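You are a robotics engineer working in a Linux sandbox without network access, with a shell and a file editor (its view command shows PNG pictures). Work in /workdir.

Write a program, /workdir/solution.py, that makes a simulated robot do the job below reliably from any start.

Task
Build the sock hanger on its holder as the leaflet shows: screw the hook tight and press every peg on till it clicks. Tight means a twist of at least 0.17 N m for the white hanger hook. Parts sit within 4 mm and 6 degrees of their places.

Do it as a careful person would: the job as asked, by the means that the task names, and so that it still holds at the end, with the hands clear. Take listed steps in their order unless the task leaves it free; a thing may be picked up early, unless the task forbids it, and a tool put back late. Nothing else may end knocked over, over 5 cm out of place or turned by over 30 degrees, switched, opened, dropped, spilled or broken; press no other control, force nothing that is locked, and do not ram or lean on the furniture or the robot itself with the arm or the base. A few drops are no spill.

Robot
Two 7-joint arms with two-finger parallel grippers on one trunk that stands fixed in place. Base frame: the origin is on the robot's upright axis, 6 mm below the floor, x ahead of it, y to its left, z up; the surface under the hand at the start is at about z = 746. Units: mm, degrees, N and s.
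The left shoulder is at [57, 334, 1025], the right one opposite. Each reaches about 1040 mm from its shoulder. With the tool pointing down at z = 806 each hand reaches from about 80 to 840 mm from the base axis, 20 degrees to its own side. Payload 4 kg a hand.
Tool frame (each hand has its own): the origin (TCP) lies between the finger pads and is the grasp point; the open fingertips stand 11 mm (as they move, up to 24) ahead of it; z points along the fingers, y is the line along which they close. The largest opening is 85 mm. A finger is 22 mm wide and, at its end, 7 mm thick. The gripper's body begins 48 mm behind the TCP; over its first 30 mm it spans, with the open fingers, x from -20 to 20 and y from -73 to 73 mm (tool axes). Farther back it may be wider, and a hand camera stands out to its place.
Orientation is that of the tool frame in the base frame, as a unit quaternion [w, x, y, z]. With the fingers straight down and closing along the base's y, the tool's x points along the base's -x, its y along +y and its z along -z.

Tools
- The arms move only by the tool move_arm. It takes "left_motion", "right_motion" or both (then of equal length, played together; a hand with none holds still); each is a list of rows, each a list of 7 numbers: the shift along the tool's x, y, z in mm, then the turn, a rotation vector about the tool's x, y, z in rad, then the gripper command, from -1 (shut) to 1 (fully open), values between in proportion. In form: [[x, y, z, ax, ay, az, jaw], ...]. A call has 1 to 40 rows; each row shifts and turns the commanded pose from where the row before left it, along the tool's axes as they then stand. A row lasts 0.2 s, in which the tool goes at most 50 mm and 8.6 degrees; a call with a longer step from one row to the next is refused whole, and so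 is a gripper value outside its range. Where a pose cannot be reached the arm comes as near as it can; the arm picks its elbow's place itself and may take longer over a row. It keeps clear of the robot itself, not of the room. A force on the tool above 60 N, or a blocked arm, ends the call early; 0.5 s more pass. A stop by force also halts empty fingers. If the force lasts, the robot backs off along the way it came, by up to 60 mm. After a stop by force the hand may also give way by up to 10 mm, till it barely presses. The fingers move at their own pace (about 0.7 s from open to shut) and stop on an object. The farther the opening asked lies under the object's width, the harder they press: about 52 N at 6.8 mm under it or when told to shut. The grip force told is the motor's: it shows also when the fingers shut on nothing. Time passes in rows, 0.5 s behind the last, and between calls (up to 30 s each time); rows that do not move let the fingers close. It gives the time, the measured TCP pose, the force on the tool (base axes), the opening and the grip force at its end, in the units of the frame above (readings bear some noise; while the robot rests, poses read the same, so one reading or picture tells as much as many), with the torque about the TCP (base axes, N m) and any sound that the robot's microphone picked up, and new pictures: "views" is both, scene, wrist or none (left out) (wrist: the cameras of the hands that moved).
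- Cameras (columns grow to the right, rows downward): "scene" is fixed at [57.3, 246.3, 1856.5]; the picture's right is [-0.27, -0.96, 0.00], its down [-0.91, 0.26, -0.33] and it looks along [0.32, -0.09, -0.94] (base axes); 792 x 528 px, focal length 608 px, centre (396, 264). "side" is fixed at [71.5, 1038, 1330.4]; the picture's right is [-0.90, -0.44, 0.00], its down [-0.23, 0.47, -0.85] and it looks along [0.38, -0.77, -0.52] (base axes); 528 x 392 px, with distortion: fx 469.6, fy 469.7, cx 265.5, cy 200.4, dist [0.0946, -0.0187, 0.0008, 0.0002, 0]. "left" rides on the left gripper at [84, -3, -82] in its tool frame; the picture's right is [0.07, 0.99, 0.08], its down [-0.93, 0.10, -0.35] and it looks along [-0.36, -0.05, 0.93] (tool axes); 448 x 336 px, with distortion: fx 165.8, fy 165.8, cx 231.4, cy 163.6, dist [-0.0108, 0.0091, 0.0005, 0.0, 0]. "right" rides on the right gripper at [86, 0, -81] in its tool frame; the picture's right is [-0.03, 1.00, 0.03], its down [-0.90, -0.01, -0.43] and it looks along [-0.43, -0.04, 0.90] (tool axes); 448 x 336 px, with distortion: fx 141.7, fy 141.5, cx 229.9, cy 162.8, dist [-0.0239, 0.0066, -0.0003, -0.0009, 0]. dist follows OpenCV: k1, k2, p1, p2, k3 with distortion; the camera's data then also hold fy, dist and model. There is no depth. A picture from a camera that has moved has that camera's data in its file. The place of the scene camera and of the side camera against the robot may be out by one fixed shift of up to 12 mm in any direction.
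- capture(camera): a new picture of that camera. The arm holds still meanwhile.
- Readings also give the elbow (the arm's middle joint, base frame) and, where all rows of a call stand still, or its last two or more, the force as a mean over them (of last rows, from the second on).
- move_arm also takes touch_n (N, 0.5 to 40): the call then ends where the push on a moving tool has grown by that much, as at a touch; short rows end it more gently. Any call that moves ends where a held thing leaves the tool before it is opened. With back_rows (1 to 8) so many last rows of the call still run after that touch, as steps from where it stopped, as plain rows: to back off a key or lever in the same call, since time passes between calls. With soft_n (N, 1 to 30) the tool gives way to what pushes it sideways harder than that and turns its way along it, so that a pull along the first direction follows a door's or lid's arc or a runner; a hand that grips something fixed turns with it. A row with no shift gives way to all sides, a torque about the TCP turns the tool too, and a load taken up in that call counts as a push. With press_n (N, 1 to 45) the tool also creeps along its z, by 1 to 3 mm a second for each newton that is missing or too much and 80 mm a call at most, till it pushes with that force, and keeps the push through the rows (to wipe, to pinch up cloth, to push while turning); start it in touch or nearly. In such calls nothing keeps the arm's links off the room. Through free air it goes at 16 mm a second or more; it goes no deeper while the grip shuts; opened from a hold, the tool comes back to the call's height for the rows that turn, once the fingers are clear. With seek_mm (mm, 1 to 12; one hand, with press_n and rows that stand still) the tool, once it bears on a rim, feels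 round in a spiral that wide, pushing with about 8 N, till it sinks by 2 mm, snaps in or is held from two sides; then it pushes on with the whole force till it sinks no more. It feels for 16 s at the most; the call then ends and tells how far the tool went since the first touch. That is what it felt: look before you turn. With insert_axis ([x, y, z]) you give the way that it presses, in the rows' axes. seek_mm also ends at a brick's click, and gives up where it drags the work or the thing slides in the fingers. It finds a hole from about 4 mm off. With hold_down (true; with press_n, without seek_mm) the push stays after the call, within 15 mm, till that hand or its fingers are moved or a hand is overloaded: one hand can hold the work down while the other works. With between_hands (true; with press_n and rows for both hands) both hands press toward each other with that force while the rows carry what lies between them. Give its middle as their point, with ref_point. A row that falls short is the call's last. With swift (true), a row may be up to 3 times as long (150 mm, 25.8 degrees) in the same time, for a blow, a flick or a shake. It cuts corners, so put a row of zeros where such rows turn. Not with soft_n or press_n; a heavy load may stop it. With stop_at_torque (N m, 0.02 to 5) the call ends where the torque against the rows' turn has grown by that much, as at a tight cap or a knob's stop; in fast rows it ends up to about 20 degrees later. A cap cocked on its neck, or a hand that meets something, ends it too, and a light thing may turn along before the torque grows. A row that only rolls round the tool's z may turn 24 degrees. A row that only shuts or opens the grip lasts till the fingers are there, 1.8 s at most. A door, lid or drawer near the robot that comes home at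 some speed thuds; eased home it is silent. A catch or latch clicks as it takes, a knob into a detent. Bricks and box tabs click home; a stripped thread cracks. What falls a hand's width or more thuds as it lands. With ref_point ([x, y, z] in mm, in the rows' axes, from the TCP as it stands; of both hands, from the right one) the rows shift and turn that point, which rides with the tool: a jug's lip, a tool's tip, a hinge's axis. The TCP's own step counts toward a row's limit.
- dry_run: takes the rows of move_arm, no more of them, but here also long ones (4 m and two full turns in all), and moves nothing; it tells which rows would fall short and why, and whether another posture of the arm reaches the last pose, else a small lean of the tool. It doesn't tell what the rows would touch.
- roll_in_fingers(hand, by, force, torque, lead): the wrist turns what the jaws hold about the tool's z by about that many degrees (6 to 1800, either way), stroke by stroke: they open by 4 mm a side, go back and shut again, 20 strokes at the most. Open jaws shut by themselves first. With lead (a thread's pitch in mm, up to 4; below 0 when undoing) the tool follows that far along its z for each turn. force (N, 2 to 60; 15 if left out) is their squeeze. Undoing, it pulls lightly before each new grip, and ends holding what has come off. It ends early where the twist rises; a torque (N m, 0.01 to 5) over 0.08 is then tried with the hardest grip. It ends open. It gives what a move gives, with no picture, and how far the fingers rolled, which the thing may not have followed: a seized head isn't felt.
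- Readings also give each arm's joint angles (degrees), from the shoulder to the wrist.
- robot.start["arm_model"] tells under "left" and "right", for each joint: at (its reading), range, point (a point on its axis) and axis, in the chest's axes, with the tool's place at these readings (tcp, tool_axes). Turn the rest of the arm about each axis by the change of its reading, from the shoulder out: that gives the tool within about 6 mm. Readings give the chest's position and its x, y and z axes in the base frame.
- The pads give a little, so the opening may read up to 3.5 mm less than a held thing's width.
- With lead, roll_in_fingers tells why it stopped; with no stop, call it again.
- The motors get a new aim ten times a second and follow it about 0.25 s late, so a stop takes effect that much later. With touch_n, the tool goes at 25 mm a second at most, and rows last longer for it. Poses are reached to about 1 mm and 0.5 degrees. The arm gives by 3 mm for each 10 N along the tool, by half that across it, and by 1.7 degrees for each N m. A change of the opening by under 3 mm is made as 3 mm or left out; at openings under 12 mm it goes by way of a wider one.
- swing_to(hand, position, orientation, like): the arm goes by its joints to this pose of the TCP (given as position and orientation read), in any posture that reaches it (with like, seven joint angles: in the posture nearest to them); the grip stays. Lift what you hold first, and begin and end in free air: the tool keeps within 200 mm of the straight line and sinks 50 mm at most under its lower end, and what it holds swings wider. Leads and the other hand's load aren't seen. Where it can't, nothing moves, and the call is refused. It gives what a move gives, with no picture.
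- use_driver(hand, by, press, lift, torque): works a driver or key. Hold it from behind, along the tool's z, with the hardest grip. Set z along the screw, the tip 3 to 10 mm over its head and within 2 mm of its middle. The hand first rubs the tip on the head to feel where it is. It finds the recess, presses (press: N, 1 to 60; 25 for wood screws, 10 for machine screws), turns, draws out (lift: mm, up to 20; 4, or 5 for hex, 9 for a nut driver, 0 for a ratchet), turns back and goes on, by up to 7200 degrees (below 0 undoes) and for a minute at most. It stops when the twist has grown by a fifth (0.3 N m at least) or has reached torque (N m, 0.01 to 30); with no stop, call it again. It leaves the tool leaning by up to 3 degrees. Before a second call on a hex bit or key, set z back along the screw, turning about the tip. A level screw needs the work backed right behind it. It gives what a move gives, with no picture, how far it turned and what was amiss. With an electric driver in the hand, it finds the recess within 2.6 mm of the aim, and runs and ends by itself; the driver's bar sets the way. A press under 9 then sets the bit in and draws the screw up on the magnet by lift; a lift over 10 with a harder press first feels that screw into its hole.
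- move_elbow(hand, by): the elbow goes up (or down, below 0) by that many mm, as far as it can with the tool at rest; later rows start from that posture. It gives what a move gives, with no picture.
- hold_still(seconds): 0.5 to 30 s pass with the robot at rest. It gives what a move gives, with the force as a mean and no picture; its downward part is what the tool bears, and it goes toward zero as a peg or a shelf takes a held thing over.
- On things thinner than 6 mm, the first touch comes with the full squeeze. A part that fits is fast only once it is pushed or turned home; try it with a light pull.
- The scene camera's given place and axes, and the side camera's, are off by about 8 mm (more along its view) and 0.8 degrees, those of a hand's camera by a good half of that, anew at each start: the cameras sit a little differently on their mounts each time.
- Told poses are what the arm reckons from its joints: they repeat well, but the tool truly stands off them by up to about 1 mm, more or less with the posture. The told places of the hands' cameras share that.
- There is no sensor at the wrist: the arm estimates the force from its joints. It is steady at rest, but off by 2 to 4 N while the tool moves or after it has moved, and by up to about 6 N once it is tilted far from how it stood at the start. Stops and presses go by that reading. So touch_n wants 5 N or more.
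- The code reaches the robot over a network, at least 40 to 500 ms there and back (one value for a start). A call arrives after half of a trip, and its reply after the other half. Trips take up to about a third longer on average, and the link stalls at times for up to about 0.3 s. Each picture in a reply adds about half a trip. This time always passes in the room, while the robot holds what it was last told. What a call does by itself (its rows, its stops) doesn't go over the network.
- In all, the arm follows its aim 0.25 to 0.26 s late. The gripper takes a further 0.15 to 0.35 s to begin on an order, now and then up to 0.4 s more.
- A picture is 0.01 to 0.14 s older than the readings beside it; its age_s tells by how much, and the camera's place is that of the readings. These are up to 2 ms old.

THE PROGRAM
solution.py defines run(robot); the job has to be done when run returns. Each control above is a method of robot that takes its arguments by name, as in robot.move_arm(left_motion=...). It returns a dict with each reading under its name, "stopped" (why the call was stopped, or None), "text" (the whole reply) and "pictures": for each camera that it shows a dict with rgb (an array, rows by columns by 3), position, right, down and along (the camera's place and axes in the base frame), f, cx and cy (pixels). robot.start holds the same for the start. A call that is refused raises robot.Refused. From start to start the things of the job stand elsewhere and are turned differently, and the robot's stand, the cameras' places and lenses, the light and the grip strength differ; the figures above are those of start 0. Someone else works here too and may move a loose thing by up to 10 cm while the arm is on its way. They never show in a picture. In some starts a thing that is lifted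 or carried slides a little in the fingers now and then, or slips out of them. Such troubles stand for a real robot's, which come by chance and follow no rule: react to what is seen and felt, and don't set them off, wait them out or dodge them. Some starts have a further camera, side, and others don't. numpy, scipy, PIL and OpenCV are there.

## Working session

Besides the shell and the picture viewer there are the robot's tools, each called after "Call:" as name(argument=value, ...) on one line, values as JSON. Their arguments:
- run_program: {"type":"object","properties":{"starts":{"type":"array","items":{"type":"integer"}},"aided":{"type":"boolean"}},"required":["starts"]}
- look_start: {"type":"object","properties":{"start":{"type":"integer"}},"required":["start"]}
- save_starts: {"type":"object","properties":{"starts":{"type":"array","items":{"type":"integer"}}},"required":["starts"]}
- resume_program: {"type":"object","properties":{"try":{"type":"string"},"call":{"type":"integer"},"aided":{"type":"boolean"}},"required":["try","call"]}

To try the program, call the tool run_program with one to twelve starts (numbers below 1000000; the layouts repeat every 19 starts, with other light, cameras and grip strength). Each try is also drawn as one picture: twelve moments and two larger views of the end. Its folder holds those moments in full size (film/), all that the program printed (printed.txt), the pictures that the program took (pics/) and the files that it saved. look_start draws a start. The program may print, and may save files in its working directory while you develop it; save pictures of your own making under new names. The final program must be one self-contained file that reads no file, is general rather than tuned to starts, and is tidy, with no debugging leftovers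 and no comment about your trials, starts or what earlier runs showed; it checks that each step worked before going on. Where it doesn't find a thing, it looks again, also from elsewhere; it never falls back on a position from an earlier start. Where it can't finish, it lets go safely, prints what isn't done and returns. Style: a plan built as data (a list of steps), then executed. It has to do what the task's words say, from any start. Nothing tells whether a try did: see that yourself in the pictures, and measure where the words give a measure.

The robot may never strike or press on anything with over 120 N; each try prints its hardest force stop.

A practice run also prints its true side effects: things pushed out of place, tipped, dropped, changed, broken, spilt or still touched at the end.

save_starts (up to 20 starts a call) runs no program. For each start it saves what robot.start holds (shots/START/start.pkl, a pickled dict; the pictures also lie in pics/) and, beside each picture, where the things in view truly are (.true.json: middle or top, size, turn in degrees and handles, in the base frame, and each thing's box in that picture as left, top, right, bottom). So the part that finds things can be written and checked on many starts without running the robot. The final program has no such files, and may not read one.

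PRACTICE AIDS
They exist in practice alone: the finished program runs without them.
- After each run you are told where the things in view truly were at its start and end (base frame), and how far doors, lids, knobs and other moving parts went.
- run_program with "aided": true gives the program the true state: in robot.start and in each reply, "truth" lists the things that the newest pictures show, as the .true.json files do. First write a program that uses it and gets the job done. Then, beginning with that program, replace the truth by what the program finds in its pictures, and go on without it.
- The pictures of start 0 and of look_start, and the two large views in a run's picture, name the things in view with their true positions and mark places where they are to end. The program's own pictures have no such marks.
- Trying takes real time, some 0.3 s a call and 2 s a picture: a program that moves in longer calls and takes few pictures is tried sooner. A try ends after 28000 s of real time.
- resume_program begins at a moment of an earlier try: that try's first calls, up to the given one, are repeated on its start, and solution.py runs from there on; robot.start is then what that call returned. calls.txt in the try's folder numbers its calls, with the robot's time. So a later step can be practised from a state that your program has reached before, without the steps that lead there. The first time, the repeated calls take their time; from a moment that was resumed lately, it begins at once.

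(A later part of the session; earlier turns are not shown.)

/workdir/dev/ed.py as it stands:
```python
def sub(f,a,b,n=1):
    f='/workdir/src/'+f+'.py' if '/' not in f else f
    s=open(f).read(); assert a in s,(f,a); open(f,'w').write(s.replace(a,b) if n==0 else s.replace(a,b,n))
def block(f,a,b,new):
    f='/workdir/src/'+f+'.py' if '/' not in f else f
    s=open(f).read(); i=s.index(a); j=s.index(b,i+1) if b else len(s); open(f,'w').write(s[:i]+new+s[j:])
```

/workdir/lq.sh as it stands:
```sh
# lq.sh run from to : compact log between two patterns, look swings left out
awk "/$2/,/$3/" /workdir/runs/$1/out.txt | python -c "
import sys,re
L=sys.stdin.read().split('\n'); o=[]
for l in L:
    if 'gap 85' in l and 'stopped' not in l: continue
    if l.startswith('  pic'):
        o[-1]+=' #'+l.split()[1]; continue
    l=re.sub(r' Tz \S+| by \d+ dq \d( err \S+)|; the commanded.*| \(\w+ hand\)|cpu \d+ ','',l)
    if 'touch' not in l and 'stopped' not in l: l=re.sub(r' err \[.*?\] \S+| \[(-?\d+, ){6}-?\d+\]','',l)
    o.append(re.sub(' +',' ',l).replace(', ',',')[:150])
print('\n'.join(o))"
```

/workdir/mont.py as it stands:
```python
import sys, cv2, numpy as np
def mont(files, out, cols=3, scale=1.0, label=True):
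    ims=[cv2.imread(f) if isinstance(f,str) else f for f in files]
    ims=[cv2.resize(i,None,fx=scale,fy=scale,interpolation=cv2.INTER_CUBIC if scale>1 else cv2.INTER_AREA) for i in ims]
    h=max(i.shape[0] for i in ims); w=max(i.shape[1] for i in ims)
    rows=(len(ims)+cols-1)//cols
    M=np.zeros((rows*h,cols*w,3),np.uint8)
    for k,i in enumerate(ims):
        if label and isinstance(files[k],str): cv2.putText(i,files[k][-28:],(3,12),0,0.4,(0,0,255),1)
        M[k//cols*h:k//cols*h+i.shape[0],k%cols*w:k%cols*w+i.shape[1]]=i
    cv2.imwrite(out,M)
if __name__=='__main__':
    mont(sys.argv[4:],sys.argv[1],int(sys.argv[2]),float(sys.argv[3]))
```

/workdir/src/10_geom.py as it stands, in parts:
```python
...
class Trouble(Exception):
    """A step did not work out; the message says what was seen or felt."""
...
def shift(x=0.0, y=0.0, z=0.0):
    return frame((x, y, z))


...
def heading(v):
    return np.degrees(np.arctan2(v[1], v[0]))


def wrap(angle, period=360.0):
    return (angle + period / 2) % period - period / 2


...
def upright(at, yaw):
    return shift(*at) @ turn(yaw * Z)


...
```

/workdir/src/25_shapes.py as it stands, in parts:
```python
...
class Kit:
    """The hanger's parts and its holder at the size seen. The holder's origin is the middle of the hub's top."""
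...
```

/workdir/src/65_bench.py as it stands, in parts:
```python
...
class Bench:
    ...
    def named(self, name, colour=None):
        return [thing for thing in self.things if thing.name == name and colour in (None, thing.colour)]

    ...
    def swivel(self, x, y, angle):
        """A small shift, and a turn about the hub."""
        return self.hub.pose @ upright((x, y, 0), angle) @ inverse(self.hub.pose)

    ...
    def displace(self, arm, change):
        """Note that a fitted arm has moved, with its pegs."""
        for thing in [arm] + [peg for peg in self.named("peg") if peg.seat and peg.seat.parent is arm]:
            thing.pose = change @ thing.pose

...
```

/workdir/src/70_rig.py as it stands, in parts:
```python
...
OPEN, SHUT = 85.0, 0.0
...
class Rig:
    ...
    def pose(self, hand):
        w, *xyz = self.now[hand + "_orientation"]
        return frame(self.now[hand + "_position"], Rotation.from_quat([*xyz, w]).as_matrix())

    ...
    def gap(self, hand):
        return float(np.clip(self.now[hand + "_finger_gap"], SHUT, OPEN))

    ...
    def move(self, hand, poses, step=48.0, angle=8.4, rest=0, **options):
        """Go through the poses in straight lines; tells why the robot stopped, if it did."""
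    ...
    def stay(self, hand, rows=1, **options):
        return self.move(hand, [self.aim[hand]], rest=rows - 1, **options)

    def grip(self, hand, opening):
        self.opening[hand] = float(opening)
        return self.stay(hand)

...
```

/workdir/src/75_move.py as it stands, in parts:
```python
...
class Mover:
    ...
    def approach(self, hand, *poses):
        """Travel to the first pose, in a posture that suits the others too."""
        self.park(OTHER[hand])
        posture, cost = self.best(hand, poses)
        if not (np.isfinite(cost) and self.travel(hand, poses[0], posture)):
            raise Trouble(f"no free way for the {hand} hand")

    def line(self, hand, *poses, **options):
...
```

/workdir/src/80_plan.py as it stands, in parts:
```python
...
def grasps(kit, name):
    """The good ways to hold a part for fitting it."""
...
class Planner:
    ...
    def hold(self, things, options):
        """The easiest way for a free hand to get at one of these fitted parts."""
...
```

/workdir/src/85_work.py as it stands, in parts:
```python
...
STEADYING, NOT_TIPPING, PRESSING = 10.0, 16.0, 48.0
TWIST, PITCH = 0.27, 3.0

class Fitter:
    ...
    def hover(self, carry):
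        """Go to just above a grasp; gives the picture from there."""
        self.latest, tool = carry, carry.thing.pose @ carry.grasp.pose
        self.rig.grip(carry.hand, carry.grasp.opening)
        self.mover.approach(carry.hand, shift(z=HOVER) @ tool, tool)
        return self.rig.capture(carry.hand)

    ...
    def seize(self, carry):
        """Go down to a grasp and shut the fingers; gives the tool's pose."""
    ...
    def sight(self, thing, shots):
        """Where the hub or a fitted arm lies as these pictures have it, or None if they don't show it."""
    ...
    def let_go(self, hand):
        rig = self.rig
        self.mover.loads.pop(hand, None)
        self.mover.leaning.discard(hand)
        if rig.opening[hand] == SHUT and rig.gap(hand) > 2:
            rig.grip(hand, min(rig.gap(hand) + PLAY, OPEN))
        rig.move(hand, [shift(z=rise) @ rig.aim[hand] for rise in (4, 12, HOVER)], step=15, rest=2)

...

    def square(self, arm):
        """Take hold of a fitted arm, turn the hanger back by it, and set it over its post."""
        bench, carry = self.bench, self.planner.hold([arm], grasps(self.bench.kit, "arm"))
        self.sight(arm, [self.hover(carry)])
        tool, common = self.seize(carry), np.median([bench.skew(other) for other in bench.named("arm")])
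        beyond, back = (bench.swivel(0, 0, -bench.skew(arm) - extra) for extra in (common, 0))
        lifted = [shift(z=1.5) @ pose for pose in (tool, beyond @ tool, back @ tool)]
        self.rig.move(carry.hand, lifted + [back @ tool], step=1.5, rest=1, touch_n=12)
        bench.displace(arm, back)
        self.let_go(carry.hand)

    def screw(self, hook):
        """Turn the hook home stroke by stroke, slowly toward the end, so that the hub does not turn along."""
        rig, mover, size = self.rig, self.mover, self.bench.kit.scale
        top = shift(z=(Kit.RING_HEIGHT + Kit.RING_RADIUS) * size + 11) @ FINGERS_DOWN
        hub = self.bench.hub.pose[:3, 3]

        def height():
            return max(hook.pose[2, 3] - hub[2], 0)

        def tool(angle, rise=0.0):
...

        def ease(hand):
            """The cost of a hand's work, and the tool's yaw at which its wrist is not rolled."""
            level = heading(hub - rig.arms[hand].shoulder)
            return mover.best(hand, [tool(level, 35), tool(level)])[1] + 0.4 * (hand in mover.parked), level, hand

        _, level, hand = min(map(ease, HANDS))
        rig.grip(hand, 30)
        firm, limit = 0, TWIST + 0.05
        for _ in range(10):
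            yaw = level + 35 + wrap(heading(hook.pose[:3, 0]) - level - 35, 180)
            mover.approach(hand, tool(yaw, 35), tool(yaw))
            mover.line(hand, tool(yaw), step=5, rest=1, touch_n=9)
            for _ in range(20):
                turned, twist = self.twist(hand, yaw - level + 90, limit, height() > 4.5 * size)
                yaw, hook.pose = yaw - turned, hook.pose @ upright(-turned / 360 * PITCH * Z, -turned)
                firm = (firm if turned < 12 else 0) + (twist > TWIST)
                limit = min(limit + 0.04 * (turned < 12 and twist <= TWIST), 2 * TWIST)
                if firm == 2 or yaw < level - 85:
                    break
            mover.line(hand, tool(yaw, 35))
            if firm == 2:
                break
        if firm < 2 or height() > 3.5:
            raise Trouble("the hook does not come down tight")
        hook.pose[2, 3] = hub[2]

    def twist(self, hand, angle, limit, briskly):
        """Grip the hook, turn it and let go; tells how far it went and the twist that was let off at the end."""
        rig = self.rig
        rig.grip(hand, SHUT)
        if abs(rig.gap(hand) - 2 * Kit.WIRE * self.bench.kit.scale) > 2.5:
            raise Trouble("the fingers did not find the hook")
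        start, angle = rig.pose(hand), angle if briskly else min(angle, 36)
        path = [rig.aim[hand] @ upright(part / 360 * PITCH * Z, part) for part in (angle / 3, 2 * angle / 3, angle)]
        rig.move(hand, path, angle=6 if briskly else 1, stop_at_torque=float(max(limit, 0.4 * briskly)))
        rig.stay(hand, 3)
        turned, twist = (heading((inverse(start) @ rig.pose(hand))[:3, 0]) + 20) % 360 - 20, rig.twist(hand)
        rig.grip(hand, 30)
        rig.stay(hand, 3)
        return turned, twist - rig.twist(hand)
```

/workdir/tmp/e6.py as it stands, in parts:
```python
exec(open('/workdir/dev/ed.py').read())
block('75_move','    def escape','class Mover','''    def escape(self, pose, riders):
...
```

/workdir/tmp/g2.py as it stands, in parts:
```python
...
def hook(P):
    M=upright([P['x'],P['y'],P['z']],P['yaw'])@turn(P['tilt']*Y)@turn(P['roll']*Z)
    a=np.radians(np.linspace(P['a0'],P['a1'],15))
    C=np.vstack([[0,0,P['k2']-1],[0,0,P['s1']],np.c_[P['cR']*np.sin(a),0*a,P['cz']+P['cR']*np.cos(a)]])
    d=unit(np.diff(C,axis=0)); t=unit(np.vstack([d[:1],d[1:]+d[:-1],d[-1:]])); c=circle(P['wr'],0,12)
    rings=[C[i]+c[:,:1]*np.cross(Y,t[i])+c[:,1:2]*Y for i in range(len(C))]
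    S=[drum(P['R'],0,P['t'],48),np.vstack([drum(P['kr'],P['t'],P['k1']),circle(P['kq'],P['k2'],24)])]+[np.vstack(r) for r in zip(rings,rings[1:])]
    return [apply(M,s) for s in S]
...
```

```bash
cd /workdir && free -m; cat /sys/fs/cgroup/memory.max /sys/fs/cgroup/memory.peak /sys/fs/cgroup/memory.events 2>/dev/null; cat dev/vis.py; cat src/30_pic.py src/60_find.py
```

```text
               total        used        free      shared  buff/cache   available
Mem:            3983         336        3624          13         251        3647
Swap:              0           0           0
import sys,pickle,glob,time,json
sys.path[:0]=['/workdir','/workdir/dev']
from mont import mont
for _f in sorted(glob.glob('/workdir/src/*.py')): exec(compile(open(_f).read(),_f,'exec'))
np.set_printoptions(suppress=True,precision=2,linewidth=170)
def pose_of(r,h):
    q=r[h+'_orientation']; return frame(r[h+'_position'],Rotation.from_quat([*q[1:],q[0]]).as_matrix())
def overlay(shot,uvs,size=560,box=None,pad=12):
    allp=np.vstack([u for u in uvs if len(u)]) if box is None else np.array(box,float)
    allp=np.clip(allp,0,shot.size-1)
    lo=allp.min(0)-pad; hi=allp.max(0)+pad; w=(hi-lo).max(); lo=(lo+hi)/2-w/2; s=size/w
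    M=np.array([[s,0,-lo[0]*s],[0,s,-lo[1]*s]])
    m=cv2.warpAffine(np.clip(shot.rgb,0,255).astype(np.uint8)[...,::-1],M,(size,size),flags=cv2.INTER_CUBIC)
    for uv,col in zip(uvs,[(0,0,255),(255,0,0),(0,255,0),(255,0,255)]*9):
        for u in uv: cv2.circle(m,tuple(int(x) for x in np.round((u-lo)*s*4)),4,col,-1,cv2.LINE_AA,2)
    return m
def show(ims,cols=3): mont(ims,'/workdir/tmp/a.png',cols,1.0)
class _R: pass
def records(run):
    f=open((glob.glob(f'/workdir/runs/{run}/log.pks')+glob.glob(f'/workdir/runs/{run}*/log.pks'))[0],'rb'); L=[]
    while True:
        try: L.append(pickle.load(f))
        except EOFError: return L
def shots_of(run,usefix=True):
    L=records(run); r=_R(); r.start=L[0]['read']; rig=Rig(r); S=[]
    for c in L:
        rig.now=c['read']
        if usefix: rig.fix[c['hand']]=c['fix']
        s=rig.shot(c['hand'],c); s.tag=c['tag']; s.rec=c; S.append(s)
    return rig,S
def pic(s,i=''):
    m=np.clip(s.rgb,0,255).astype(np.uint8)[...,::-1].copy(); cv2.putText(m,f'{i} {s.tag}',(3,12),0,0.45,(0,0,255),1); return m
def calibrated(run):
    rig,S=shots_of(run); cal=pickle.load(open(f'/workdir/runs/{run}/cal.pkl','rb'))
    for s in S:
        if s.name in cal: s.pose=s.told@cal[s.name][2]
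    return rig,S,cal['left'][0],(cal['left'][1]+cal['right'][1])/2
def tri(obs):
    A=np.zeros((3,3)); b=np.zeros(3)
    for s,uv in obs:
        d=s.rays(np.array(uv,float)); M=np.eye(3)-np.outer(d,d); A+=M; b+=M@s.pose[:3,3]
    return np.linalg.solve(A,b)
RUNS=[r.split('/')[-2] for r in sorted(glob.glob('/workdir/runs/*/cal.pkl'))]
def best_shots(S,p,n):
    ok=[s for s in S if s.name in HANDS and s.shows(s.project(p),15) and lookup(heights(s,s.robot),s.project(p))==0]
    return sorted(ok,key=lambda s:np.linalg.norm(s.local(p)))[:n]
def around(s,p,r,size,uvs=()):
    u=s.project(p); w=r*s.focal[0]/s.local(p)[2]; return overlay(s,list(uvs),size=size,box=[u-w,u+w],pad=0)
def sub(f,a,b,n=1):
    s=open(f).read(); assert a in s,(f,a); open(f,'w').write(s.replace(a,b) if n==0 else s.replace(a,b,n))
def bench_at(s):
    c=s.rec; b=Bench.__new__(Bench); b.kit=Kit(c['scale']); b.things=[]
    for n,col,p,seat in c['things']:
        sh={'holder':b.kit.stand,'leaflet':Shape([box(0,1,0,1,0,1)])}.get(n) or getattr(b.kit,n); t=Thing(n,sh,col,p); t.seat=seat or None; b.things.append(t)
    b.stand,b.hub,b.leaflet=b.things[:3]; b.table=b.stand.pose[2,3]+c['scale']*Kit.TABLE; b.load=None; b.leads=[]; b.used=[t.middle for t in b.things[3:]]; b.seats={}
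    for h,(i,held) in c['loads'].items():
        b.load=b.things[i]; b.load.pose=(s.tool if h==s.name else pose_of(c['read'],h))@held
    return b
def drawn(s,i='',k=1.0,paint=None):
    m=np.clip(s.rgb,0,255).astype(np.uint8)[...,::-1].copy()
    b=bench_at(s) if 'things' in s.rec else None
    if paint:
        if b: b.views([s])
        m=(np.dstack([s.paint(paint)]*3)*255).astype(np.uint8)
    k*=448/m.shape[1]; m=cv2.resize(m,None,fx=k,fy=k,interpolation=cv2.INTER_CUBIC)
    for t in (b.things[3:] if b else []):
        try: P,N=in_sight(s,*outline(s,t.solids),b.views([s],t)[0][1])
        except Exception: continue
        for u in s.project(P)[::3]: cv2.circle(m,tuple(int(x) for x in (u+.5)*k),0 if k<1.3 else 1,(0,0,255),-1)
    cv2.putText(m,f'{i} {s.tag}',(3,12),0,0.45,(0,0,255),1); return m
def state(run,i=-1):
    rig,S=shots_of(run); s=S[i]; b=bench_at(s); rig.now=s.rec['read']; rig.aim={h:rig.pose(h) for h in HANDS}
    H=[x for x in S if x.tag=='look' and 'things' not in x.rec]
    for x in H: x.pose=x.told@rig.fix[x.name]
    b.leaflet,b.face=find_leaflet(H,b.stand.pose[:3,3],b.table); b.things[2]=b.leaflet
    return rig,S,b,Mover(rig,b)
def full_state(run,i):
    rig,S,b,m=state(run,i); b.used=[t.middle for t in bench_at([s for s in S if 'things' in s.rec][0]).things[3:]]
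    b.seats={"teal":[Seat(b.hub,b.kit.arm_seat(k)) for k in range(6)],"plastic":[Seat(b.hub,upright(8.5*b.kit.scale*Z,y)) for y in range(0,360,20)]}
    cols=peg_colours([s for s in S if s.tag=='look' and 'things' not in s.rec],b.face)
    for kind in('arm','hook','peg'):
        if kind=='peg' and all(a.seat for a in b.named('arm')):
            for pin,c in enumerate(cols): b.seats[c]=[Seat(a,b.kit.peg_seat(pin)) for a in b.named('arm')]
        for t in b.named(kind):
            if t.seat: t.seat=min(b.free_seats(t.colour),key=lambda s:sum(apart(s.pose,t.pose))); t.seat.clicked=kind=='peg'
    return rig,S,b,m
# ---------------------------------------------------------------- pictures

HUES = {"teal": (180, 32, 0.24), "yellow": (45, 25, 0.38), "pink": (343, 31, 0.18), "wood": (22, 24, 0.32),
        "warm": (10, 55, 0.28)}


def ramp(value, low, high):
    return np.clip((value - low) / (high - low), 0, 1)


def sample(image, uv):
    """The image at pixel places of any array shape."""
    flat = np.asarray(uv, np.float32).reshape(-1, 2)
    grid = np.resize(flat, (len(flat) // 1024 + 1, 1024, 2))
    out = cv2.remap(image, grid[..., 0], grid[..., 1], cv2.INTER_LINEAR, borderMode=cv2.BORDER_REPLICATE)
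    return out.reshape((-1,) + image.shape[2:])[:len(flat)].reshape(uv.shape[:-1] + image.shape[2:])


class Shot:
    """One picture with its camera; `fix` corrects the camera's told place."""

    def __init__(self, picture, name, fix):
        self.name, self.tool, self.robot, self.woods = name, None, [], []
        left, _, right = np.linalg.svd(np.c_[picture["right"], picture["down"], picture["along"]])
        self.told = frame(picture["position"], left @ right)
        self.pose = self.told @ fix
        self.focal = np.array([picture["f"], picture.get("fy", picture["f"])])
        self.centre = np.array([picture["cx"], picture["cy"]]) - 0.5
        self.dist = np.array(picture.get("dist", np.zeros(5)), float)
        self.size = np.array(picture["rgb"].shape[1::-1])
        self.rgb = self._balanced(np.asarray(picture["rgb"], np.float32))
        self._paints = {}

    @staticmethod
    def _balanced(rgb):
        pixels = rgb[::3, ::3].reshape(-1, 3)
        pixels = pixels[(pixels.min(1) > 50) & (pixels.max(1) < 250)]
        tints = np.log(pixels) - np.log(pixels).mean(1, keepdims=True)
        cast = np.zeros(3, np.float32)
        for width in (0.22, 0.15, 0.1):
            greys = tints[np.linalg.norm(tints - cast, axis=1) < width]
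            cast = np.median(greys, 0) if len(greys) > 100 else cast
        return rgb * np.exp(-cast)

    def paint(self, colour):
        """How well each pixel fits a colour, from 0 to 1."""
        if colour not in self._paints:
            self._paints[colour] = self._paint(colour).astype(np.float32)
        return self._paints[colour]

    def _paint(self, colour):
        rgb = cv2.GaussianBlur(self.rgb, (0, 0), 0.5)
        hue, sat, val = cv2.split(cv2.cvtColor(rgb, cv2.COLOR_RGB2HSV))
        if colour == "black":
            return ramp(val, 75, 35)
        if colour == "white":
            return ramp(sat, 0.34, 0.2) * ramp(val, 40, 90)
        if colour == "plastic":
            warmth = (rgb @ [0.5, 0.5, -1]) / (val + 60)
            grey = self.paint("white") > 0.5
            table = grey & (cv2.blur(warmth, (5, 5)) < np.percentile(warmth[grey], 30) + 0.07)
            light, warm = (self._over_table(image, table) for image in (np.log(val + 20), warmth))
            return self.paint("white") * ramp(warm, 0.18, 0.13) * np.maximum(ramp(light, 0.06, 0.2), ramp(warm, 0.01, 0.03))
        middle, width, least = HUES[colour]
        fit = ramp(np.abs(wrap(hue - middle)), width + 4, width - 4) * ramp(sat, least - 0.1, least + 0.1) * ramp(sat * val, 8, 20)
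        if colour in ("yellow", "pink"):
            fit *= self._over_wood((rgb[..., 1] - rgb[..., 2]) / (rgb[..., 0] + 40) - 0.2, 1 if colour == "yellow" else -1)
        return fit

    def _over_table(self, image, table):
        """By how much the image exceeds the table's pixels round each pixel."""
        nearest = ndimage.distance_transform_edt(~table[4::8, 4::8], return_distances=False, return_indices=True)
        ground = ndimage.median_filter(cv2.blur(image, (3, 3))[4::8, 4::8][tuple(nearest)], 15)
        return image - cv2.resize(ground, tuple(self.size))

    def _over_wood(self, yellowness, way):
        """How clearly each pixel is more yellow (way 1) or less (way -1) than the wood that lies behind it."""
        level = np.full(yellowness.shape, -0.12 if way > 0 else 0.0)
        for solids in self.woods:
            patch = heights(self, solids) > 0
            wooden = patch & (self.paint("warm") > 0.5)
            if wooden.sum() > 50:
                level[ndimage.binary_dilation(patch, iterations=3)] = max(np.percentile(way * yellowness[wooden], 55), 0)
        return ramp(way * yellowness - level, 0.02, 0.09)

    def pixels(self, local):
        x, y = np.moveaxis(np.clip(local[..., :2] / np.maximum(local[..., 2:], 1.0), -3, 3), -1, 0)
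        k1, k2, p1, p2, k3 = self.dist
        r2 = np.minimum(x * x + y * y, (((self.size / 2 + 40) / self.focal) ** 2).sum())
        bulge = 1 + r2 * (k1 + r2 * (k2 + r2 * k3))
        bent = np.stack([x * bulge + 2 * p1 * x * y + p2 * (r2 + 2 * x * x),
                         y * bulge + 2 * p2 * x * y + p1 * (r2 + 2 * y * y)], -1)
        return bent * self.focal + self.centre

    def local(self, points):
        return (points - self.pose[:3, 3]) @ self.pose[:3, :3]

    def project(self, points):
        return self.pixels(self.local(points))

    def shows(self, uv, margin=2.0):
        return ((uv > margin) & (uv < self.size - 1 - margin)).all(-1)

    def rays(self, uv):
        uv = np.asarray(uv, float)
        local = np.concatenate([(uv - self.centre) / self.focal, np.ones(uv.shape[:-1] + (1,))], -1)
        for _ in range(8):
            local[..., :2] += (uv - self.pixels(local)) / self.focal
        return unit(local @ self.pose[:3, :3].T)

    def on_level(self, uv, height):
        rays, eye = self.rays(uv), self.pose[:3, 3]
        return eye + rays * (height - eye[2]) / np.minimum(rays[..., 2:], -1e-3)


# ---------------------------------------------------------------- finding and measuring things

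def strength_at(colour, points, views):
    """The colour's mean strength at each point over the views that show it."""
    strength, count = np.sum([seen(shot, colour, points, screen) for shot, screen in views], 0)
    return (strength + 0.2) / (count + 0.5)


def seeds_of(colour, level, cell, views, vacant):
    """Vacant places on a level at which the views agree on the colour."""
    seeds = []
    for shot, screen in views:
        rows, columns = np.nonzero((shot.paint(colour) > 0.5) & (screen < level))
        spots = shot.on_level(np.c_[columns, rows], level)
        seeds.append(spots[np.linalg.norm(spots - shot.pose[:3, 3], axis=1) < 4 * shot.focal[0]])
    seeds = vacant(thinned(np.vstack(seeds), cell))
    return seeds[strength_at(colour, seeds, views) > 0.45] if len(seeds) else seeds


def guesses(shape, colour, rest, views, vacant):
    """Poses, best first, of a shape resting as given at which its colour is seen within it and not round it."""
    core, skin = apply(rest, shape.core), apply(rest, shape.skin)
    halo = (skin[:, None] + circle(7, 0, 8)).reshape(-1, 3)
    halo = scattered(halo[cKDTree(skin[:, :2]).query(halo[:, :2])[0] > 6], len(core))
    seeds = seeds_of(colour, core[0, 2], np.clip(-0.6 * shape.distance(shape.core[:1])[0], 2.5, 5), views, vacant)
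    turns = spin(Z, np.arange(0, 360, 4))
    seed, way = (index.ravel() for index in np.indices((len(seeds), len(turns))))
    faults = np.zeros(len(seed))
    for number, (inner, outer) in enumerate(zip(core[1:] - core[0], halo - core[0])):
        if not len(seed):
            return
        within, beside = (strength_at(colour, seeds[seed] + (turns @ offset)[way], views) for offset in (inner, outer))
        faults += 1 - within + 0.7 * beside
        keep = np.argsort(faults)[:min((faults < 1.4 + 0.72 * number).sum(), 100000 // (number + 1))]
        seed, way, faults = seed[keep], way[keep], faults[keep]
    middles = seeds[seed] + (turns @ (apply(rest, shape.middle) - core[0]))[way]
    while len(seed):
        yield frame(seeds[seed[0]], turns[way[0]]) @ shift(*-core[0]) @ rest
        keep = (np.linalg.norm(middles - middles[0], axis=1) > 0.4 * shape.radius) | (np.abs(wrap(4 * (way - way[0]))) > 40)
        seed, way, middles = seed[keep], way[keep], middles[keep]


def blobs(colour, levels, cell, views, vacant):
    """Clouds of places at which two or more views agree on the colour, the largest first."""
    points = np.vstack([seeds_of(colour, level, cell, views, vacant) for level in levels])
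    if len(points):
        strength, count = np.sum([seen(shot, colour, points, screen) for shot, screen in views], 0)
        points = points[strength > 0.45 + 0.55 * count]
    if len(points):
        tree = cKDTree(points)
        labels = connected_components(tree.sparse_distance_matrix(tree, 3 * cell, output_type="coo_matrix"))[1]
        yield from (points[labels == label] for label, size in Counter(labels).most_common() if size > 4)


def poses_along(shape, cloud):
    """Poses of a long shape that lies along a cloud of points, either way round and on any side."""
    if cloud is None:
        return []
    own, found = (frame(points.mean(0), axes * np.linalg.det(axes)) for points in (shape.bulk, cloud)
                  for axes in [np.linalg.eigh(np.cov(points.T))[1]])
    return [found @ turn(roll * Z) @ turn(flip * X) @ inverse(own) for flip in (0, 180) for roll in range(0, 360, 45)]


def closest(views, thing, count):
    """The views that show most of a thing."""
    def worth(view):
        shot, screen = view
        sharpness = shot.focal[0] / np.linalg.norm(shot.local(thing.middle))
        return seen(shot, thing.colour, apply(thing.pose, thing.shape.core), screen)[1].mean() ** 2 * sharpness

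    return [view for view in sorted(views, key=worth, reverse=True)[:count] if worth(view) > 0.01]


def refine(thing, views, spreads, reaches, pivot=None):
    """A thing's pose fitted to the views, turning about the pivot's axes, and the share of its outline that fits."""
    if not views:
        return thing.pose, 0.0
    pivot = shift(*thing.middle) if pivot is None else pivot

    def place(values):
        return pivot @ nudge(values) @ inverse(pivot) @ thing.pose

    values, share = adjust(lambda shot, pose: [(*outline(shot, placed(pose, thing.shape.solids)), thing.colour)],
                           place, spreads, views, reaches)
    return place(values), share


def filled(thing, views):
    """The share of a thing's visible bulk that shows its colour."""
    bulk = thing.shape.bulk
    return share_of(thing.colour, apply(thing.pose, bulk[::len(bulk) // 400 | 1]), views) if views else 0.0


def rating(thing, views, spreads, reaches):
    """Fit a supposed thing to the views, and tell from 0 to 1 how surely it is there."""
    views = closest(views, thing, 4)
    thing.pose, share = refine(thing, views, spreads, reaches, upright(thing.middle, thing.heading))
    return np.sqrt(share * filled(thing, views))
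```

```bash
cd /workdir && python sm.py '032_start20' 'square' | cut -c1-420; sh lq.sh 032_start20 'STEP screw' 'STEP square' | tail -22 | cut -c1-120;  sh lq.sh 032_start20 'STEP square' 'STEP press on inner peg 1' | grep -v sight | cut -c1-150 | sed -n '1,12p;26,40p'
```

```text
== 032_start20
square hanger for inne 131s | -4.2 -3.8 -4.6 -3.9 -4.7 -4.4 HOLD r24 |GRIP -4.8 | -4.3 -3.7 -4.7 -3.8 -4.8 -4.4 HOLD r24 |GRIP -4.9 | -4.2 -3.7 -4.7 -3.9 -4.7 -4.5 HOLD r24 |GRIP -4.8 | 4.5 3.9 1.5 3.6 0.1 1.6 HOLD l24 |GRIP 4.4
 > twist 23 0.13
 1125 move r [614 -7 978] F[0.4,1.1,-2.3] gap 8.4 
 1126 move r [614 -7 978] err [-0.0,-0.0,0.3] 35.7 F[-0.1,0.2,-1.0] gap 8.4 stop_at_torque=0.32 stopped in row 3: the to
 1128 move r [614 -7 978] F[0.0,0.1,-1.0] gap 8.4 
 1129 move r [614 -7 978] F[0.1,0.2,-0.6] gap 30.0 
 1130 move r [614 -7 978] F[0.0,0.2,-0.6] gap 30.0 
 > twist 0 0.25
 1132 move r [614 -7 978] F[0.2,0.1,-0.6] gap 8.4 
 1133 move r [614 -7 978] err [-0.0,0.1,0.3] 35.8 F[-0.8,-1.4,-0.3] gap 8.4 stop_at_torque=0.36 stopped in row 3: the to
 1135 move r [614 -7 978] F[-0.8,-1.5,-0.5] gap 8.4 
 1136 move r [614 -7 978] F[-0.7,-1.6,-0.3] gap 30.0 
 1137 move r [614 -7 978] F[-0.6,-1.6,-0.4] gap 30.0 
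 > twist 0 0.32
 1139 move r [614 -7 978] F[-0.5,-1.4,-0.3] gap 8.4 
 1141 move r [614 -7 978] err [-0.1,-0.0,0.3] 33.6 F[-0.2,1.2,-0.2] gap 8.4 stop_at_torque=0.36 stopped in row 6: the to
 1142 move r [614 -7 978] F[-0.1,1.1,-0.1] gap 8.4 
 1144 move r [614 -7 978] F[-0.7,0.5,0.3] gap 30.0 
 1145 move r [614 -7 978] F[-0.7,0.4,0.3] gap 30.0 
 > twist 3 0.61
 1146 move r [ 613 -7 1013] F[1.3,0.8,-2.0] gap 30.0 
STEP square the hanger for the inner pegs 0 call 402

STEP square the hanger for the inner pegs 0 call 402 #75 #76
 > hold right at [539.1,-43.2,852.4] to [598.1,-16.5,841.8] hub tilt 24 w 8
 1159 move r [ 602 -4 1046] F[-0.2,0.0,-1.1] gap 18.9 
 1159-1163 swing r [ 550 -38 1022] gap 18.9 
 1164 move r [550 -38 917] F[2.4,0.2,-0.3] gap 18.9  #77
 1168 move r [550 -38 872] err [0.8,0.6,-0.1] 0.1 F[-0.4,-2.5,-0.4] gap 18.9 touch_n=9 
 1169 move r [551 -37 872] F[-0.2,-2.1,-0.4] gap 8.4 
 1171 move r [553 -43 872] err [-1.6,5.4,0.2] 1.8 F[-1.2,1.0,-1.9] gap 9.3 touch_n=12 stopped in row 9: the force on 
 1173 move r [551 -38 872] F[0.3,-2.2,0.4] gap 20.1 
 1175 move r [551 -38 917] F[0.8,0.2,-1.4] gap 20.1  #78 #79
 > hold right at [539.2,-43.1,852.4] to [598.1,-16.5,841.8] hub tilt 24 w 8
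 1192 move r [ 602 -4 1046] F[-1.5,-1.4,-1.5] gap 18.3 
 1239 move r [553 -43 872] err [-0.0,0.1,1.6] 0.4 F[-0.9,-1.2,2.3] gap 8.4 touch_n=12 
 1240 move r [553 -43 873] F[-0.2,-0.7,-2.4] gap 19.2 
 1243 move r [553 -43 918] F[-0.4,-0.9,-3.2] gap 19.2  #84 #85
 > hold left at [606.3,74.4,852.4] to [613.3,10.4,841.8] hub tilt 24 w 8
 1259 move l [ 400 451 1146] F[-2.5,1.4,-1.8] gap 19.2 
 1264-1268 swing l [607 62 917] gap 19.2  #86
 1272 move l [608 62 872] err [-0.3,0.2,0.4] 0.4 F[-1.6,1.8,-1.4] gap 19.2 touch_n=9 
 1273 move l [608 63 872] F[-1.5,2.1,-1.4] gap 8.4 
 1275 move l [613 63 872] err [-4.8,0.2,0.4] 2.0 F[-2.6,2.1,-1.5] gap 9.3 touch_n=12 stopped in row 8: the force on t
 1277 move l [608 63 872] F[-1.4,1.9,-1.7] gap 20.7 
 1279 move l [608 63 917] F[-2.6,1.5,-1.4] gap 20.7 
STEP press on inner peg 1 0 call 461
```

```bash
cd /workdir && python sm.py '032_*' 'screw|square' | cut -c1-200
```

```text
== 032_start20
screw hook tight 0 301s 23/0.13 0/0.25 0/0.32 3/0.61
square hanger for inne 131s | -4.2 -3.8 -4.6 -3.9 -4.7 -4.4 HOLD r24 |GRIP -4.8 | -4.3 -3.7 -4.7 -3.8 -4.8 -4.4 HOLD r24 |GRIP -4.9 | -4.2 -3.7 -4.7 -3.9 -4.7 -4.5 HOLD r24 |GRIP -4.8 | 4.5 3.9 1.5 3.
== 032_start38
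screw hook tight 0 306s 14/0.15 0/0.16 0/0.17 0/0.29 0/0.30
square hanger for inne 85s | -1.9 -1.6 -1.5 -1.5 -1.9 -2.1 HOLD l24 |GRIP -1.9 | -1.8 -1.4 -1.5 -1.4 -1.9 -0.3 HOLD l24 |GRIP -1.7 | -1.3 -1.1 -1.0 -1.0 -1.0 -0.3
square hanger for oute 12s | 0.7 0.7 0.6 -0.1 0.1 0.5
leave hanger square on 20s | -0.3 0.8 0.8 0.4 -0.4 -0.4
== 032_start39
screw hook tight 0 335s 27/0.32 1/0.56
square hanger for inne 103s | -4.4 -4.3 -4.3 -4.1 -4.5 -4.5 HOLD r24 |GRIP -4.6 | -4.4 -4.4 -4.3 -4.2 -4.5 -4.4 HOLD r24 |GRIP -4.7 | -4.4 -4.3 -4.2 -4.1 -4.5 -4.5 HOLD r24 |GRIP -4.7 | 1.1 0.8 1.0 1.
square hanger for oute 6s | 1.1 0.2 0.3 1.2 0.9 0.5
leave hanger square on 10s | -0.6 -0.0 1.1 0.3 -0.1 0.2
== 032_start40
screw hook tight 0 281s 14/0.15 0/0.27 0/0.33 0/0.41
square hanger for inne 36s | -3.6 -3.3 -3.6 -3.2 -3.2 -3.4 HOLD l24 |GRIP -3.2 | -0.3 0.4 0.5 0.3 0.3 -0.4
square hanger for oute 6s | -0.3 0.7 1.0 0.5 0.6 -0.5
leave hanger square on 8s | -0.2 -0.5 0.0 0.2 0.6 -0.3
== 032_start49
screw hook tight 0 287s 19/0.04 1/0.14 0/0.17 0/0.24 0/0.25 1/0.49 0/0.43
square hanger for inne 77s | -2.1 -2.2 -2.0 -2.1 -1.9 -2.0 HOLD l24 |GRIP -2.3 | -2.0 0.1 -1.1 -1.8 -1.6 -1.9 HOLD l24 |GRIP -2.0 | -0.9 0.1 -0.7 -0.9 -0.7 -0.7
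square hanger for oute 12s | -0.9 0.1 0.7 -0.7 -0.7 0.5
leave hanger square on 19s | 0.1 -0.7 0.4 -1.1 -0.1 -0.2
== 032_start53
screw hook tight 0 357s 22/0.17 0/0.16 0/0.20 0/0.23 0/0.34 0/0.32
square hanger for inne 79s | -1.9 -1.7 -1.9 -1.6 -1.7 -1.9 HOLD r24 |GRIP -1.8 | -0.0 -1.6 -1.9 -1.6 -1.6 -1.8 HOLD r24 |GRIP -2.0 | 0.1 -1.1 -0.1 -0.8 -0.9 -0.9
square hanger for oute 10s | 0.4 -0.2 -0.2 -0.4 -0.4 -0.4
leave hanger square on 11s | -0.4 -0.0 -0.4 -0.1 -0.1 -0.3
== 032_start54
screw hook tight 0 339s 12/0.22 10/0.23 1/0.37 0/0.39
square hanger for inne 46s | -3.3 -3.2 -3.2 -3.2 -3.2 -3.2 HOLD r24 |GRIP -3.3 | -0.4 -0.6 -0.6 -0.5 -0.5 -0.5
square hanger for oute 5s | -0.1 -0.7 -0.3 -0.0 0.3 -0.4
leave hanger square on 12s | -1.3 0.6 0.2 -0.7 0.3 0.5
== 032_start56
screw hook tight 0 339s 0/0.20 0/0.32 0/0.33
square hanger for inne 36s | -1.8 -2.0 -2.4 -2.1 -2.3 -1.9 HOLD r24 |GRIP -2.5 | -0.9 -1.5 -0.1 -1.3 -1.5 -1.6
square hanger for oute 40s | -0.1 -2.1 -0.0 -1.6 -1.6 -1.6 HOLD r24 |GRIP -2.2 | 0.4 0.4 -0.1 -1.3 -1.5 -1.2
leave hanger square on 2s | -0.1 -0.1 -0.2 -1.6 -1.4 0.1
== 032_start60
screw hook tight 0 383s 10/0.01 27/0.04 24/0.14 11/0.33 0/0.37
square hanger for inne 48s | -3.1 -2.8 -3.2 -2.8 -2.9 -3.3 HOLD l24 |GRIP -3.2 | 0.0 0.0 -0.1 0.0 -0.0 0.1
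square hanger for oute 91s | 0.8 1.3 0.0 0.4 -0.4 4.0 HOLD r24 |GRIP 3.9 | 0.9 1.3 2.0 0.8 2.0 0.4 HOLD r24 |GRIP 2.1 | 0.9 1.2 1.7 0.7 -0.0 0.4
leave hanger square on 2s | 0.5 -0.3 -0.4 0.0 -0.2 -0.4
== 032_start61
== 032_start63
screw hook tight 0 380s 6/0.23 -0/0.29 0/0.30
square hanger for inne 46s | -1.9 -1.9 -2.0 -1.9 -1.8 -2.0 HOLD l24 |GRIP -1.8 | -1.6 -1.7 -0.2 -1.5 -1.6 -1.7
square hanger for oute 12s | -1.3 -1.5 -0.0 -1.4 -1.5 0.1
leave hanger square on 13s | 0.3 -1.3 -0.0 -1.1 -1.4 0.1
== 032_start64
screw hook tight 0 312s 24/0.22 0/0.23 0/0.31 0/0.36
square hanger for inne 41s | -3.0 -2.7 -2.7 -3.0 -2.7 -2.9 HOLD l24 |GRIP -2.6 | -0.5 -0.3 -0.3 0.1 -0.2 -0.0
square hanger for oute 11s | 0.2 0.3 -0.1 0.0 0.0 0.1
leave hanger square on 12s | -0.4 0.2 -0.8 -0.1 0.4 0.3
```

```bash
cd /workdir && cat > tmp/e.py <<'EOF'
exec(open('dev/ed.py').read())
sub('85_work','TWIST, PITCH = 0.27, 3.0','TWIST, TWIST_PER_DEGREE, PITCH = 0.28, 0.12, 3.0\nSLOT_PLAY, OFF_POST = 3.1, 3.9')
block('85_work','    def square(self','    def screw(self','''    def square(self, arm):
        """Take hold of a fitted arm and set it over its post; unless others are caught beside theirs, turn them back by it."""
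        bench, carry = self.bench, self.planner.hold([arm], grasps(self.bench.kit, "arm"))
        self.sight(arm, [self.hover(carry)])
        tool, skew, others = self.seize(carry), bench.skew(arm), [bench.skew(other) for other in bench.named("arm") if other is not arm]
        along = abs(np.median(others)) > 1 and np.abs(others).max() < OFF_POST
        beyond, back = (bench.swivel(0, 0, -skew - extra) for extra in (along * np.copysign(SLOT_PLAY, np.median(others)), 0))
        lifted = [shift(z=1.5 if abs(skew) < OFF_POST else 4) @ pose for pose in (tool, tool, beyond @ tool, back @ tool, back @ tool)]
        self.rig.move(carry.hand, lifted + [back @ tool], step=1.5, rest=1, touch_n=12)
        bench.displace(arm, back)
        self.let_go(carry.hand)

''')
sub('85_work','''        """Turn the hook home stroke by stroke, slowly toward the end, so that the hub does not turn along."""''',
'''        """Turn the hook home stroke by stroke, the last ones short, lest the hub give way and turn the arms off their posts."""''')
block('85_work','        firm, limit = 0, TWIST + 0.05','            mover.line(hand, tool(yaw, 35))','''        twist, firm, limit = 0.0, 0, TWIST + 0.04
        for _ in range(10):
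            yaw = level + 35 + wrap(heading(hook.pose[:3, 0]) - level - 35, 180)
            mover.approach(hand, tool(yaw, 35), tool(yaw))
            mover.line(hand, tool(yaw), step=5, rest=1, touch_n=9)
            for _ in range(30):
                if height() > 4.5 * size:
                    angle, pace, most = 360, 6, limit + 0.08
                elif twist < 0.12:
                    angle, pace, most = 36, 1, limit
                else:
                    angle, pace, most = max(TWIST + 0.11 - twist, 0.04) / TWIST_PER_DEGREE, 1, 2 * TWIST
                turned, twist = self.twist(hand, min(angle, yaw - level + 90), pace, most)
                yaw, hook.pose = yaw - turned, hook.pose @ upright(-turned / 360 * PITCH * Z, -turned)
                firm = firm + 1 if twist > TWIST else 0
                limit = min(limit + 0.04 * (turned < 12 and twist < 0.12), 2 * TWIST)
                if firm == 2 or yaw < level - 85:
                    break
''')
block('85_work','    def twist(self','        rig.stay(hand, 3)\n        turned','''    def twist(self, hand, angle, pace, most):
        """Grip the hook, turn it and let go; tells how far it went and the twist that was let off at the end."""
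        rig = self.rig
        rig.grip(hand, SHUT)
        if abs(rig.gap(hand) - 2 * Kit.WIRE * self.bench.kit.scale) > 2.5:
            raise Trouble("the fingers did not find the hook")
        start = rig.pose(hand)
        path = [rig.aim[hand] @ upright(part / 360 * PITCH * Z, part) for part in (angle / 3, 2 * angle / 3, angle)]
        rig.move(hand, path, angle=pace, stop_at_torque=float(most))
''')
EOF
python tmp/e.py; sh lq.sh 032_start20 'STEP fit arm 2 0' 'STEP fit arm 2 2' | cut -c1-150 | sed -n '8,48p'; grep -B8 'left hand fell short' runs/032_start20/out.txt | cut -c1-160
```

```text
 179 move r [ 455 -137 778] err [0.1,0.2,0.5] 0.5 F[-0.5,0.7,-0.2] gap 19.2 touch_n=9 
 180 move r [ 455 -137 779] F[-0.3,0.8,-0.1] gap 8.4 
 183 move r [ 455 -137 828] err [-0.7,-0.1,-0.1] 0.3 F[0.1,1.6,-2.4] gap 8.4 touch_n=10 
 184 move r [ 454 -137 898] F[0.5,-1.2,-2.7] gap 8.4 
 184-187 swing r [614 -66 920] gap 8.4 
 189 move r [614 -66 900] F[-0.1,-1.4,-2.0] gap 8.4  #28 #29 #30
 > sight_load ? AttributeError("'NoneType' object has no attribute 'tool'")
Could not fit arm 2 yet: the left hand fell short of its aim
 214 move r [614 -66 950] err [-0.3,0.0,-0.1] 0.3 F[-0.3,1.0,-0.6] gap 8.4 touch_n=14 
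 233-236 swing r [ 455 -137 899] gap 8.4 
 237 move r [ 455 -137 829] F[-0.2,-1.6,0.3] gap 8.4 
 243 move r [ 455 -137 774] err [0.9,0.3,10.8] 0.6 F[0.0,0.0,1.4] gap 8.4 touch_n=6 stopped in row 28: the force on
 260 move r [ 456 -137 785] F[-0.2,1.1,6.5] gap 8.4 press_n=10 seek_mm=4 
 261 move r [ 461 -136 783] F[-0.5,0.0,0.8] gap 8.4 
 > lower True [3.7,4.9,1.6,0.3,-0.1,0.1]
 263 move r [ 461 -137 780] F[1.0,0.3,-1.3] gap 19.2 
 265 move r [ 460 -137 823] F[1.1,-2.1,-2.0] gap 19.2 
 267 move r [ 461 -138 869] F[-0.3,0.1,0.1] gap 19.2 
STEP fit arm 2 1 call 99 #31 #32 #33 #34
 > search_round [476.3,-156.1,763.0] [] arm true[0.2,-0.0,-4.4] -0 t0 False
 > choose right at [475.5,-155.6,756.6] to [579.9,-248.1,783.3] holder tilt 0 w 17
 315 move r [ 559 -230 932] F[-0.9,-1.7,0.0] gap 27.9 
 315-328 swing r [ 496 -181 839] gap 27.9 
 331 move r [ 496 -181 777] err [-0.3,-0.2,-0.7] 0.2 F[-1.8,-1.6,1.6] gap 27.9 touch_n=11 
 333 move r [ 495 -181 776] F[-1.9,-1.6,1.6] gap 8.4 
 335 move r [ 496 -181 811] err [0.0,0.3,0.3] 0.4 F[0.1,-0.6,-0.7] gap 8.4 touch_n=11 
 336 move r [ 496 -181 846] F[0.6,2.7,-2.1] gap 8.4 
 336-339 swing r [ 639 -324 873] gap 8.4 
 340 move r [ 639 -324 838] F[-1.5,-1.7,0.0] gap 8.4 
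 346 move r [ 639 -324 783] err [0.2,0.9,-0.8] 0.4 F[-1.0,-1.3,0.6] gap 8.4 touch_n=6 
 > lower False [-0.1,-0.4,6.0,0.0,0.1,-0.3]
 347 move r [ 639 -323 782] F[0.1,-0.3,0.1] gap 19.2 
 350 move r [ 639 -323 827] F[1.3,-0.2,-0.8] gap 19.2  #35 #36 #37 #38
 > search_round [618.9,-297.6,761.4] [] arm true[0.3,0.2,0.4] 0 t0 False
 > choose left at [503.5,500.8,761.3] to [613.6,-25.3,841.8] hub tilt 12 w 8
 387 move l [ 400 451 1146] F[1.4,1.6,-2.1] gap 18.9 
 394-397 swing l [518 490 825] gap 18.9  #39
 > confirm true[1.6,-0.0,-0.3] 1 t0 [0.3,-0.0,-0.0,-0.2,-0.0,0.2] q0.97 [-0.0,0.0,0.0,0.1,-0.0,-0.1] q0.69
 400 move l [518 490 780] err [0.3,0.7,-0.3] 0.3 F[0.0,1.7,-1.8] gap 18.9 touch_n=9 
 401 move l [518 491 780] F[0.1,1.6,-1.1] gap 8.4 
 404 move l [518 490 830] err [0.6,-0.7,0.5] 0.4 F[0.8,0.7,-3.1] gap 8.4 touch_n=10 
  200 move l [492 -23 992] err [0.3, 0.1, 0.1] 0.2 F[-0.8, -0.4, -0.2] Tz 0.0 gap 85.0 
  200-205 swing l [482 -33 899] by 69 dq 2 err 0.6 gap 85.0 [85, 36, 39, 116, 65, 11, -101] 
  205-208 swing l [474 -92 957] by 40 dq 0 err 0.1 gap 85.0 [69, 35, 0, 103, 78, 51, -127] 
  pic 30 look
  210 move l [ 474  -92 1167] err [0.0, 0.9, -79.1] 0.1 F[-0.3, -1.1, -2.0] Tz -0.13 gap 85.0 
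  210 move l [ 474  -92 1167] err [-0.1, 1.0, -80.2] 0.1 F[-0.2, -1.1, -2.0] Tz -0.13 gap 85.0 
  211 move l [ 474  -92 1167] err [-0.1, 1.0, -80.1] 0.2 F[-0.2, -1.3, -2.1] Tz -0.1 gap 85.0 
 > sight_load ? AttributeError("'NoneType' object has no attribute 'tool'")
Could not fit arm 2 yet: the left hand fell short of its aim
```

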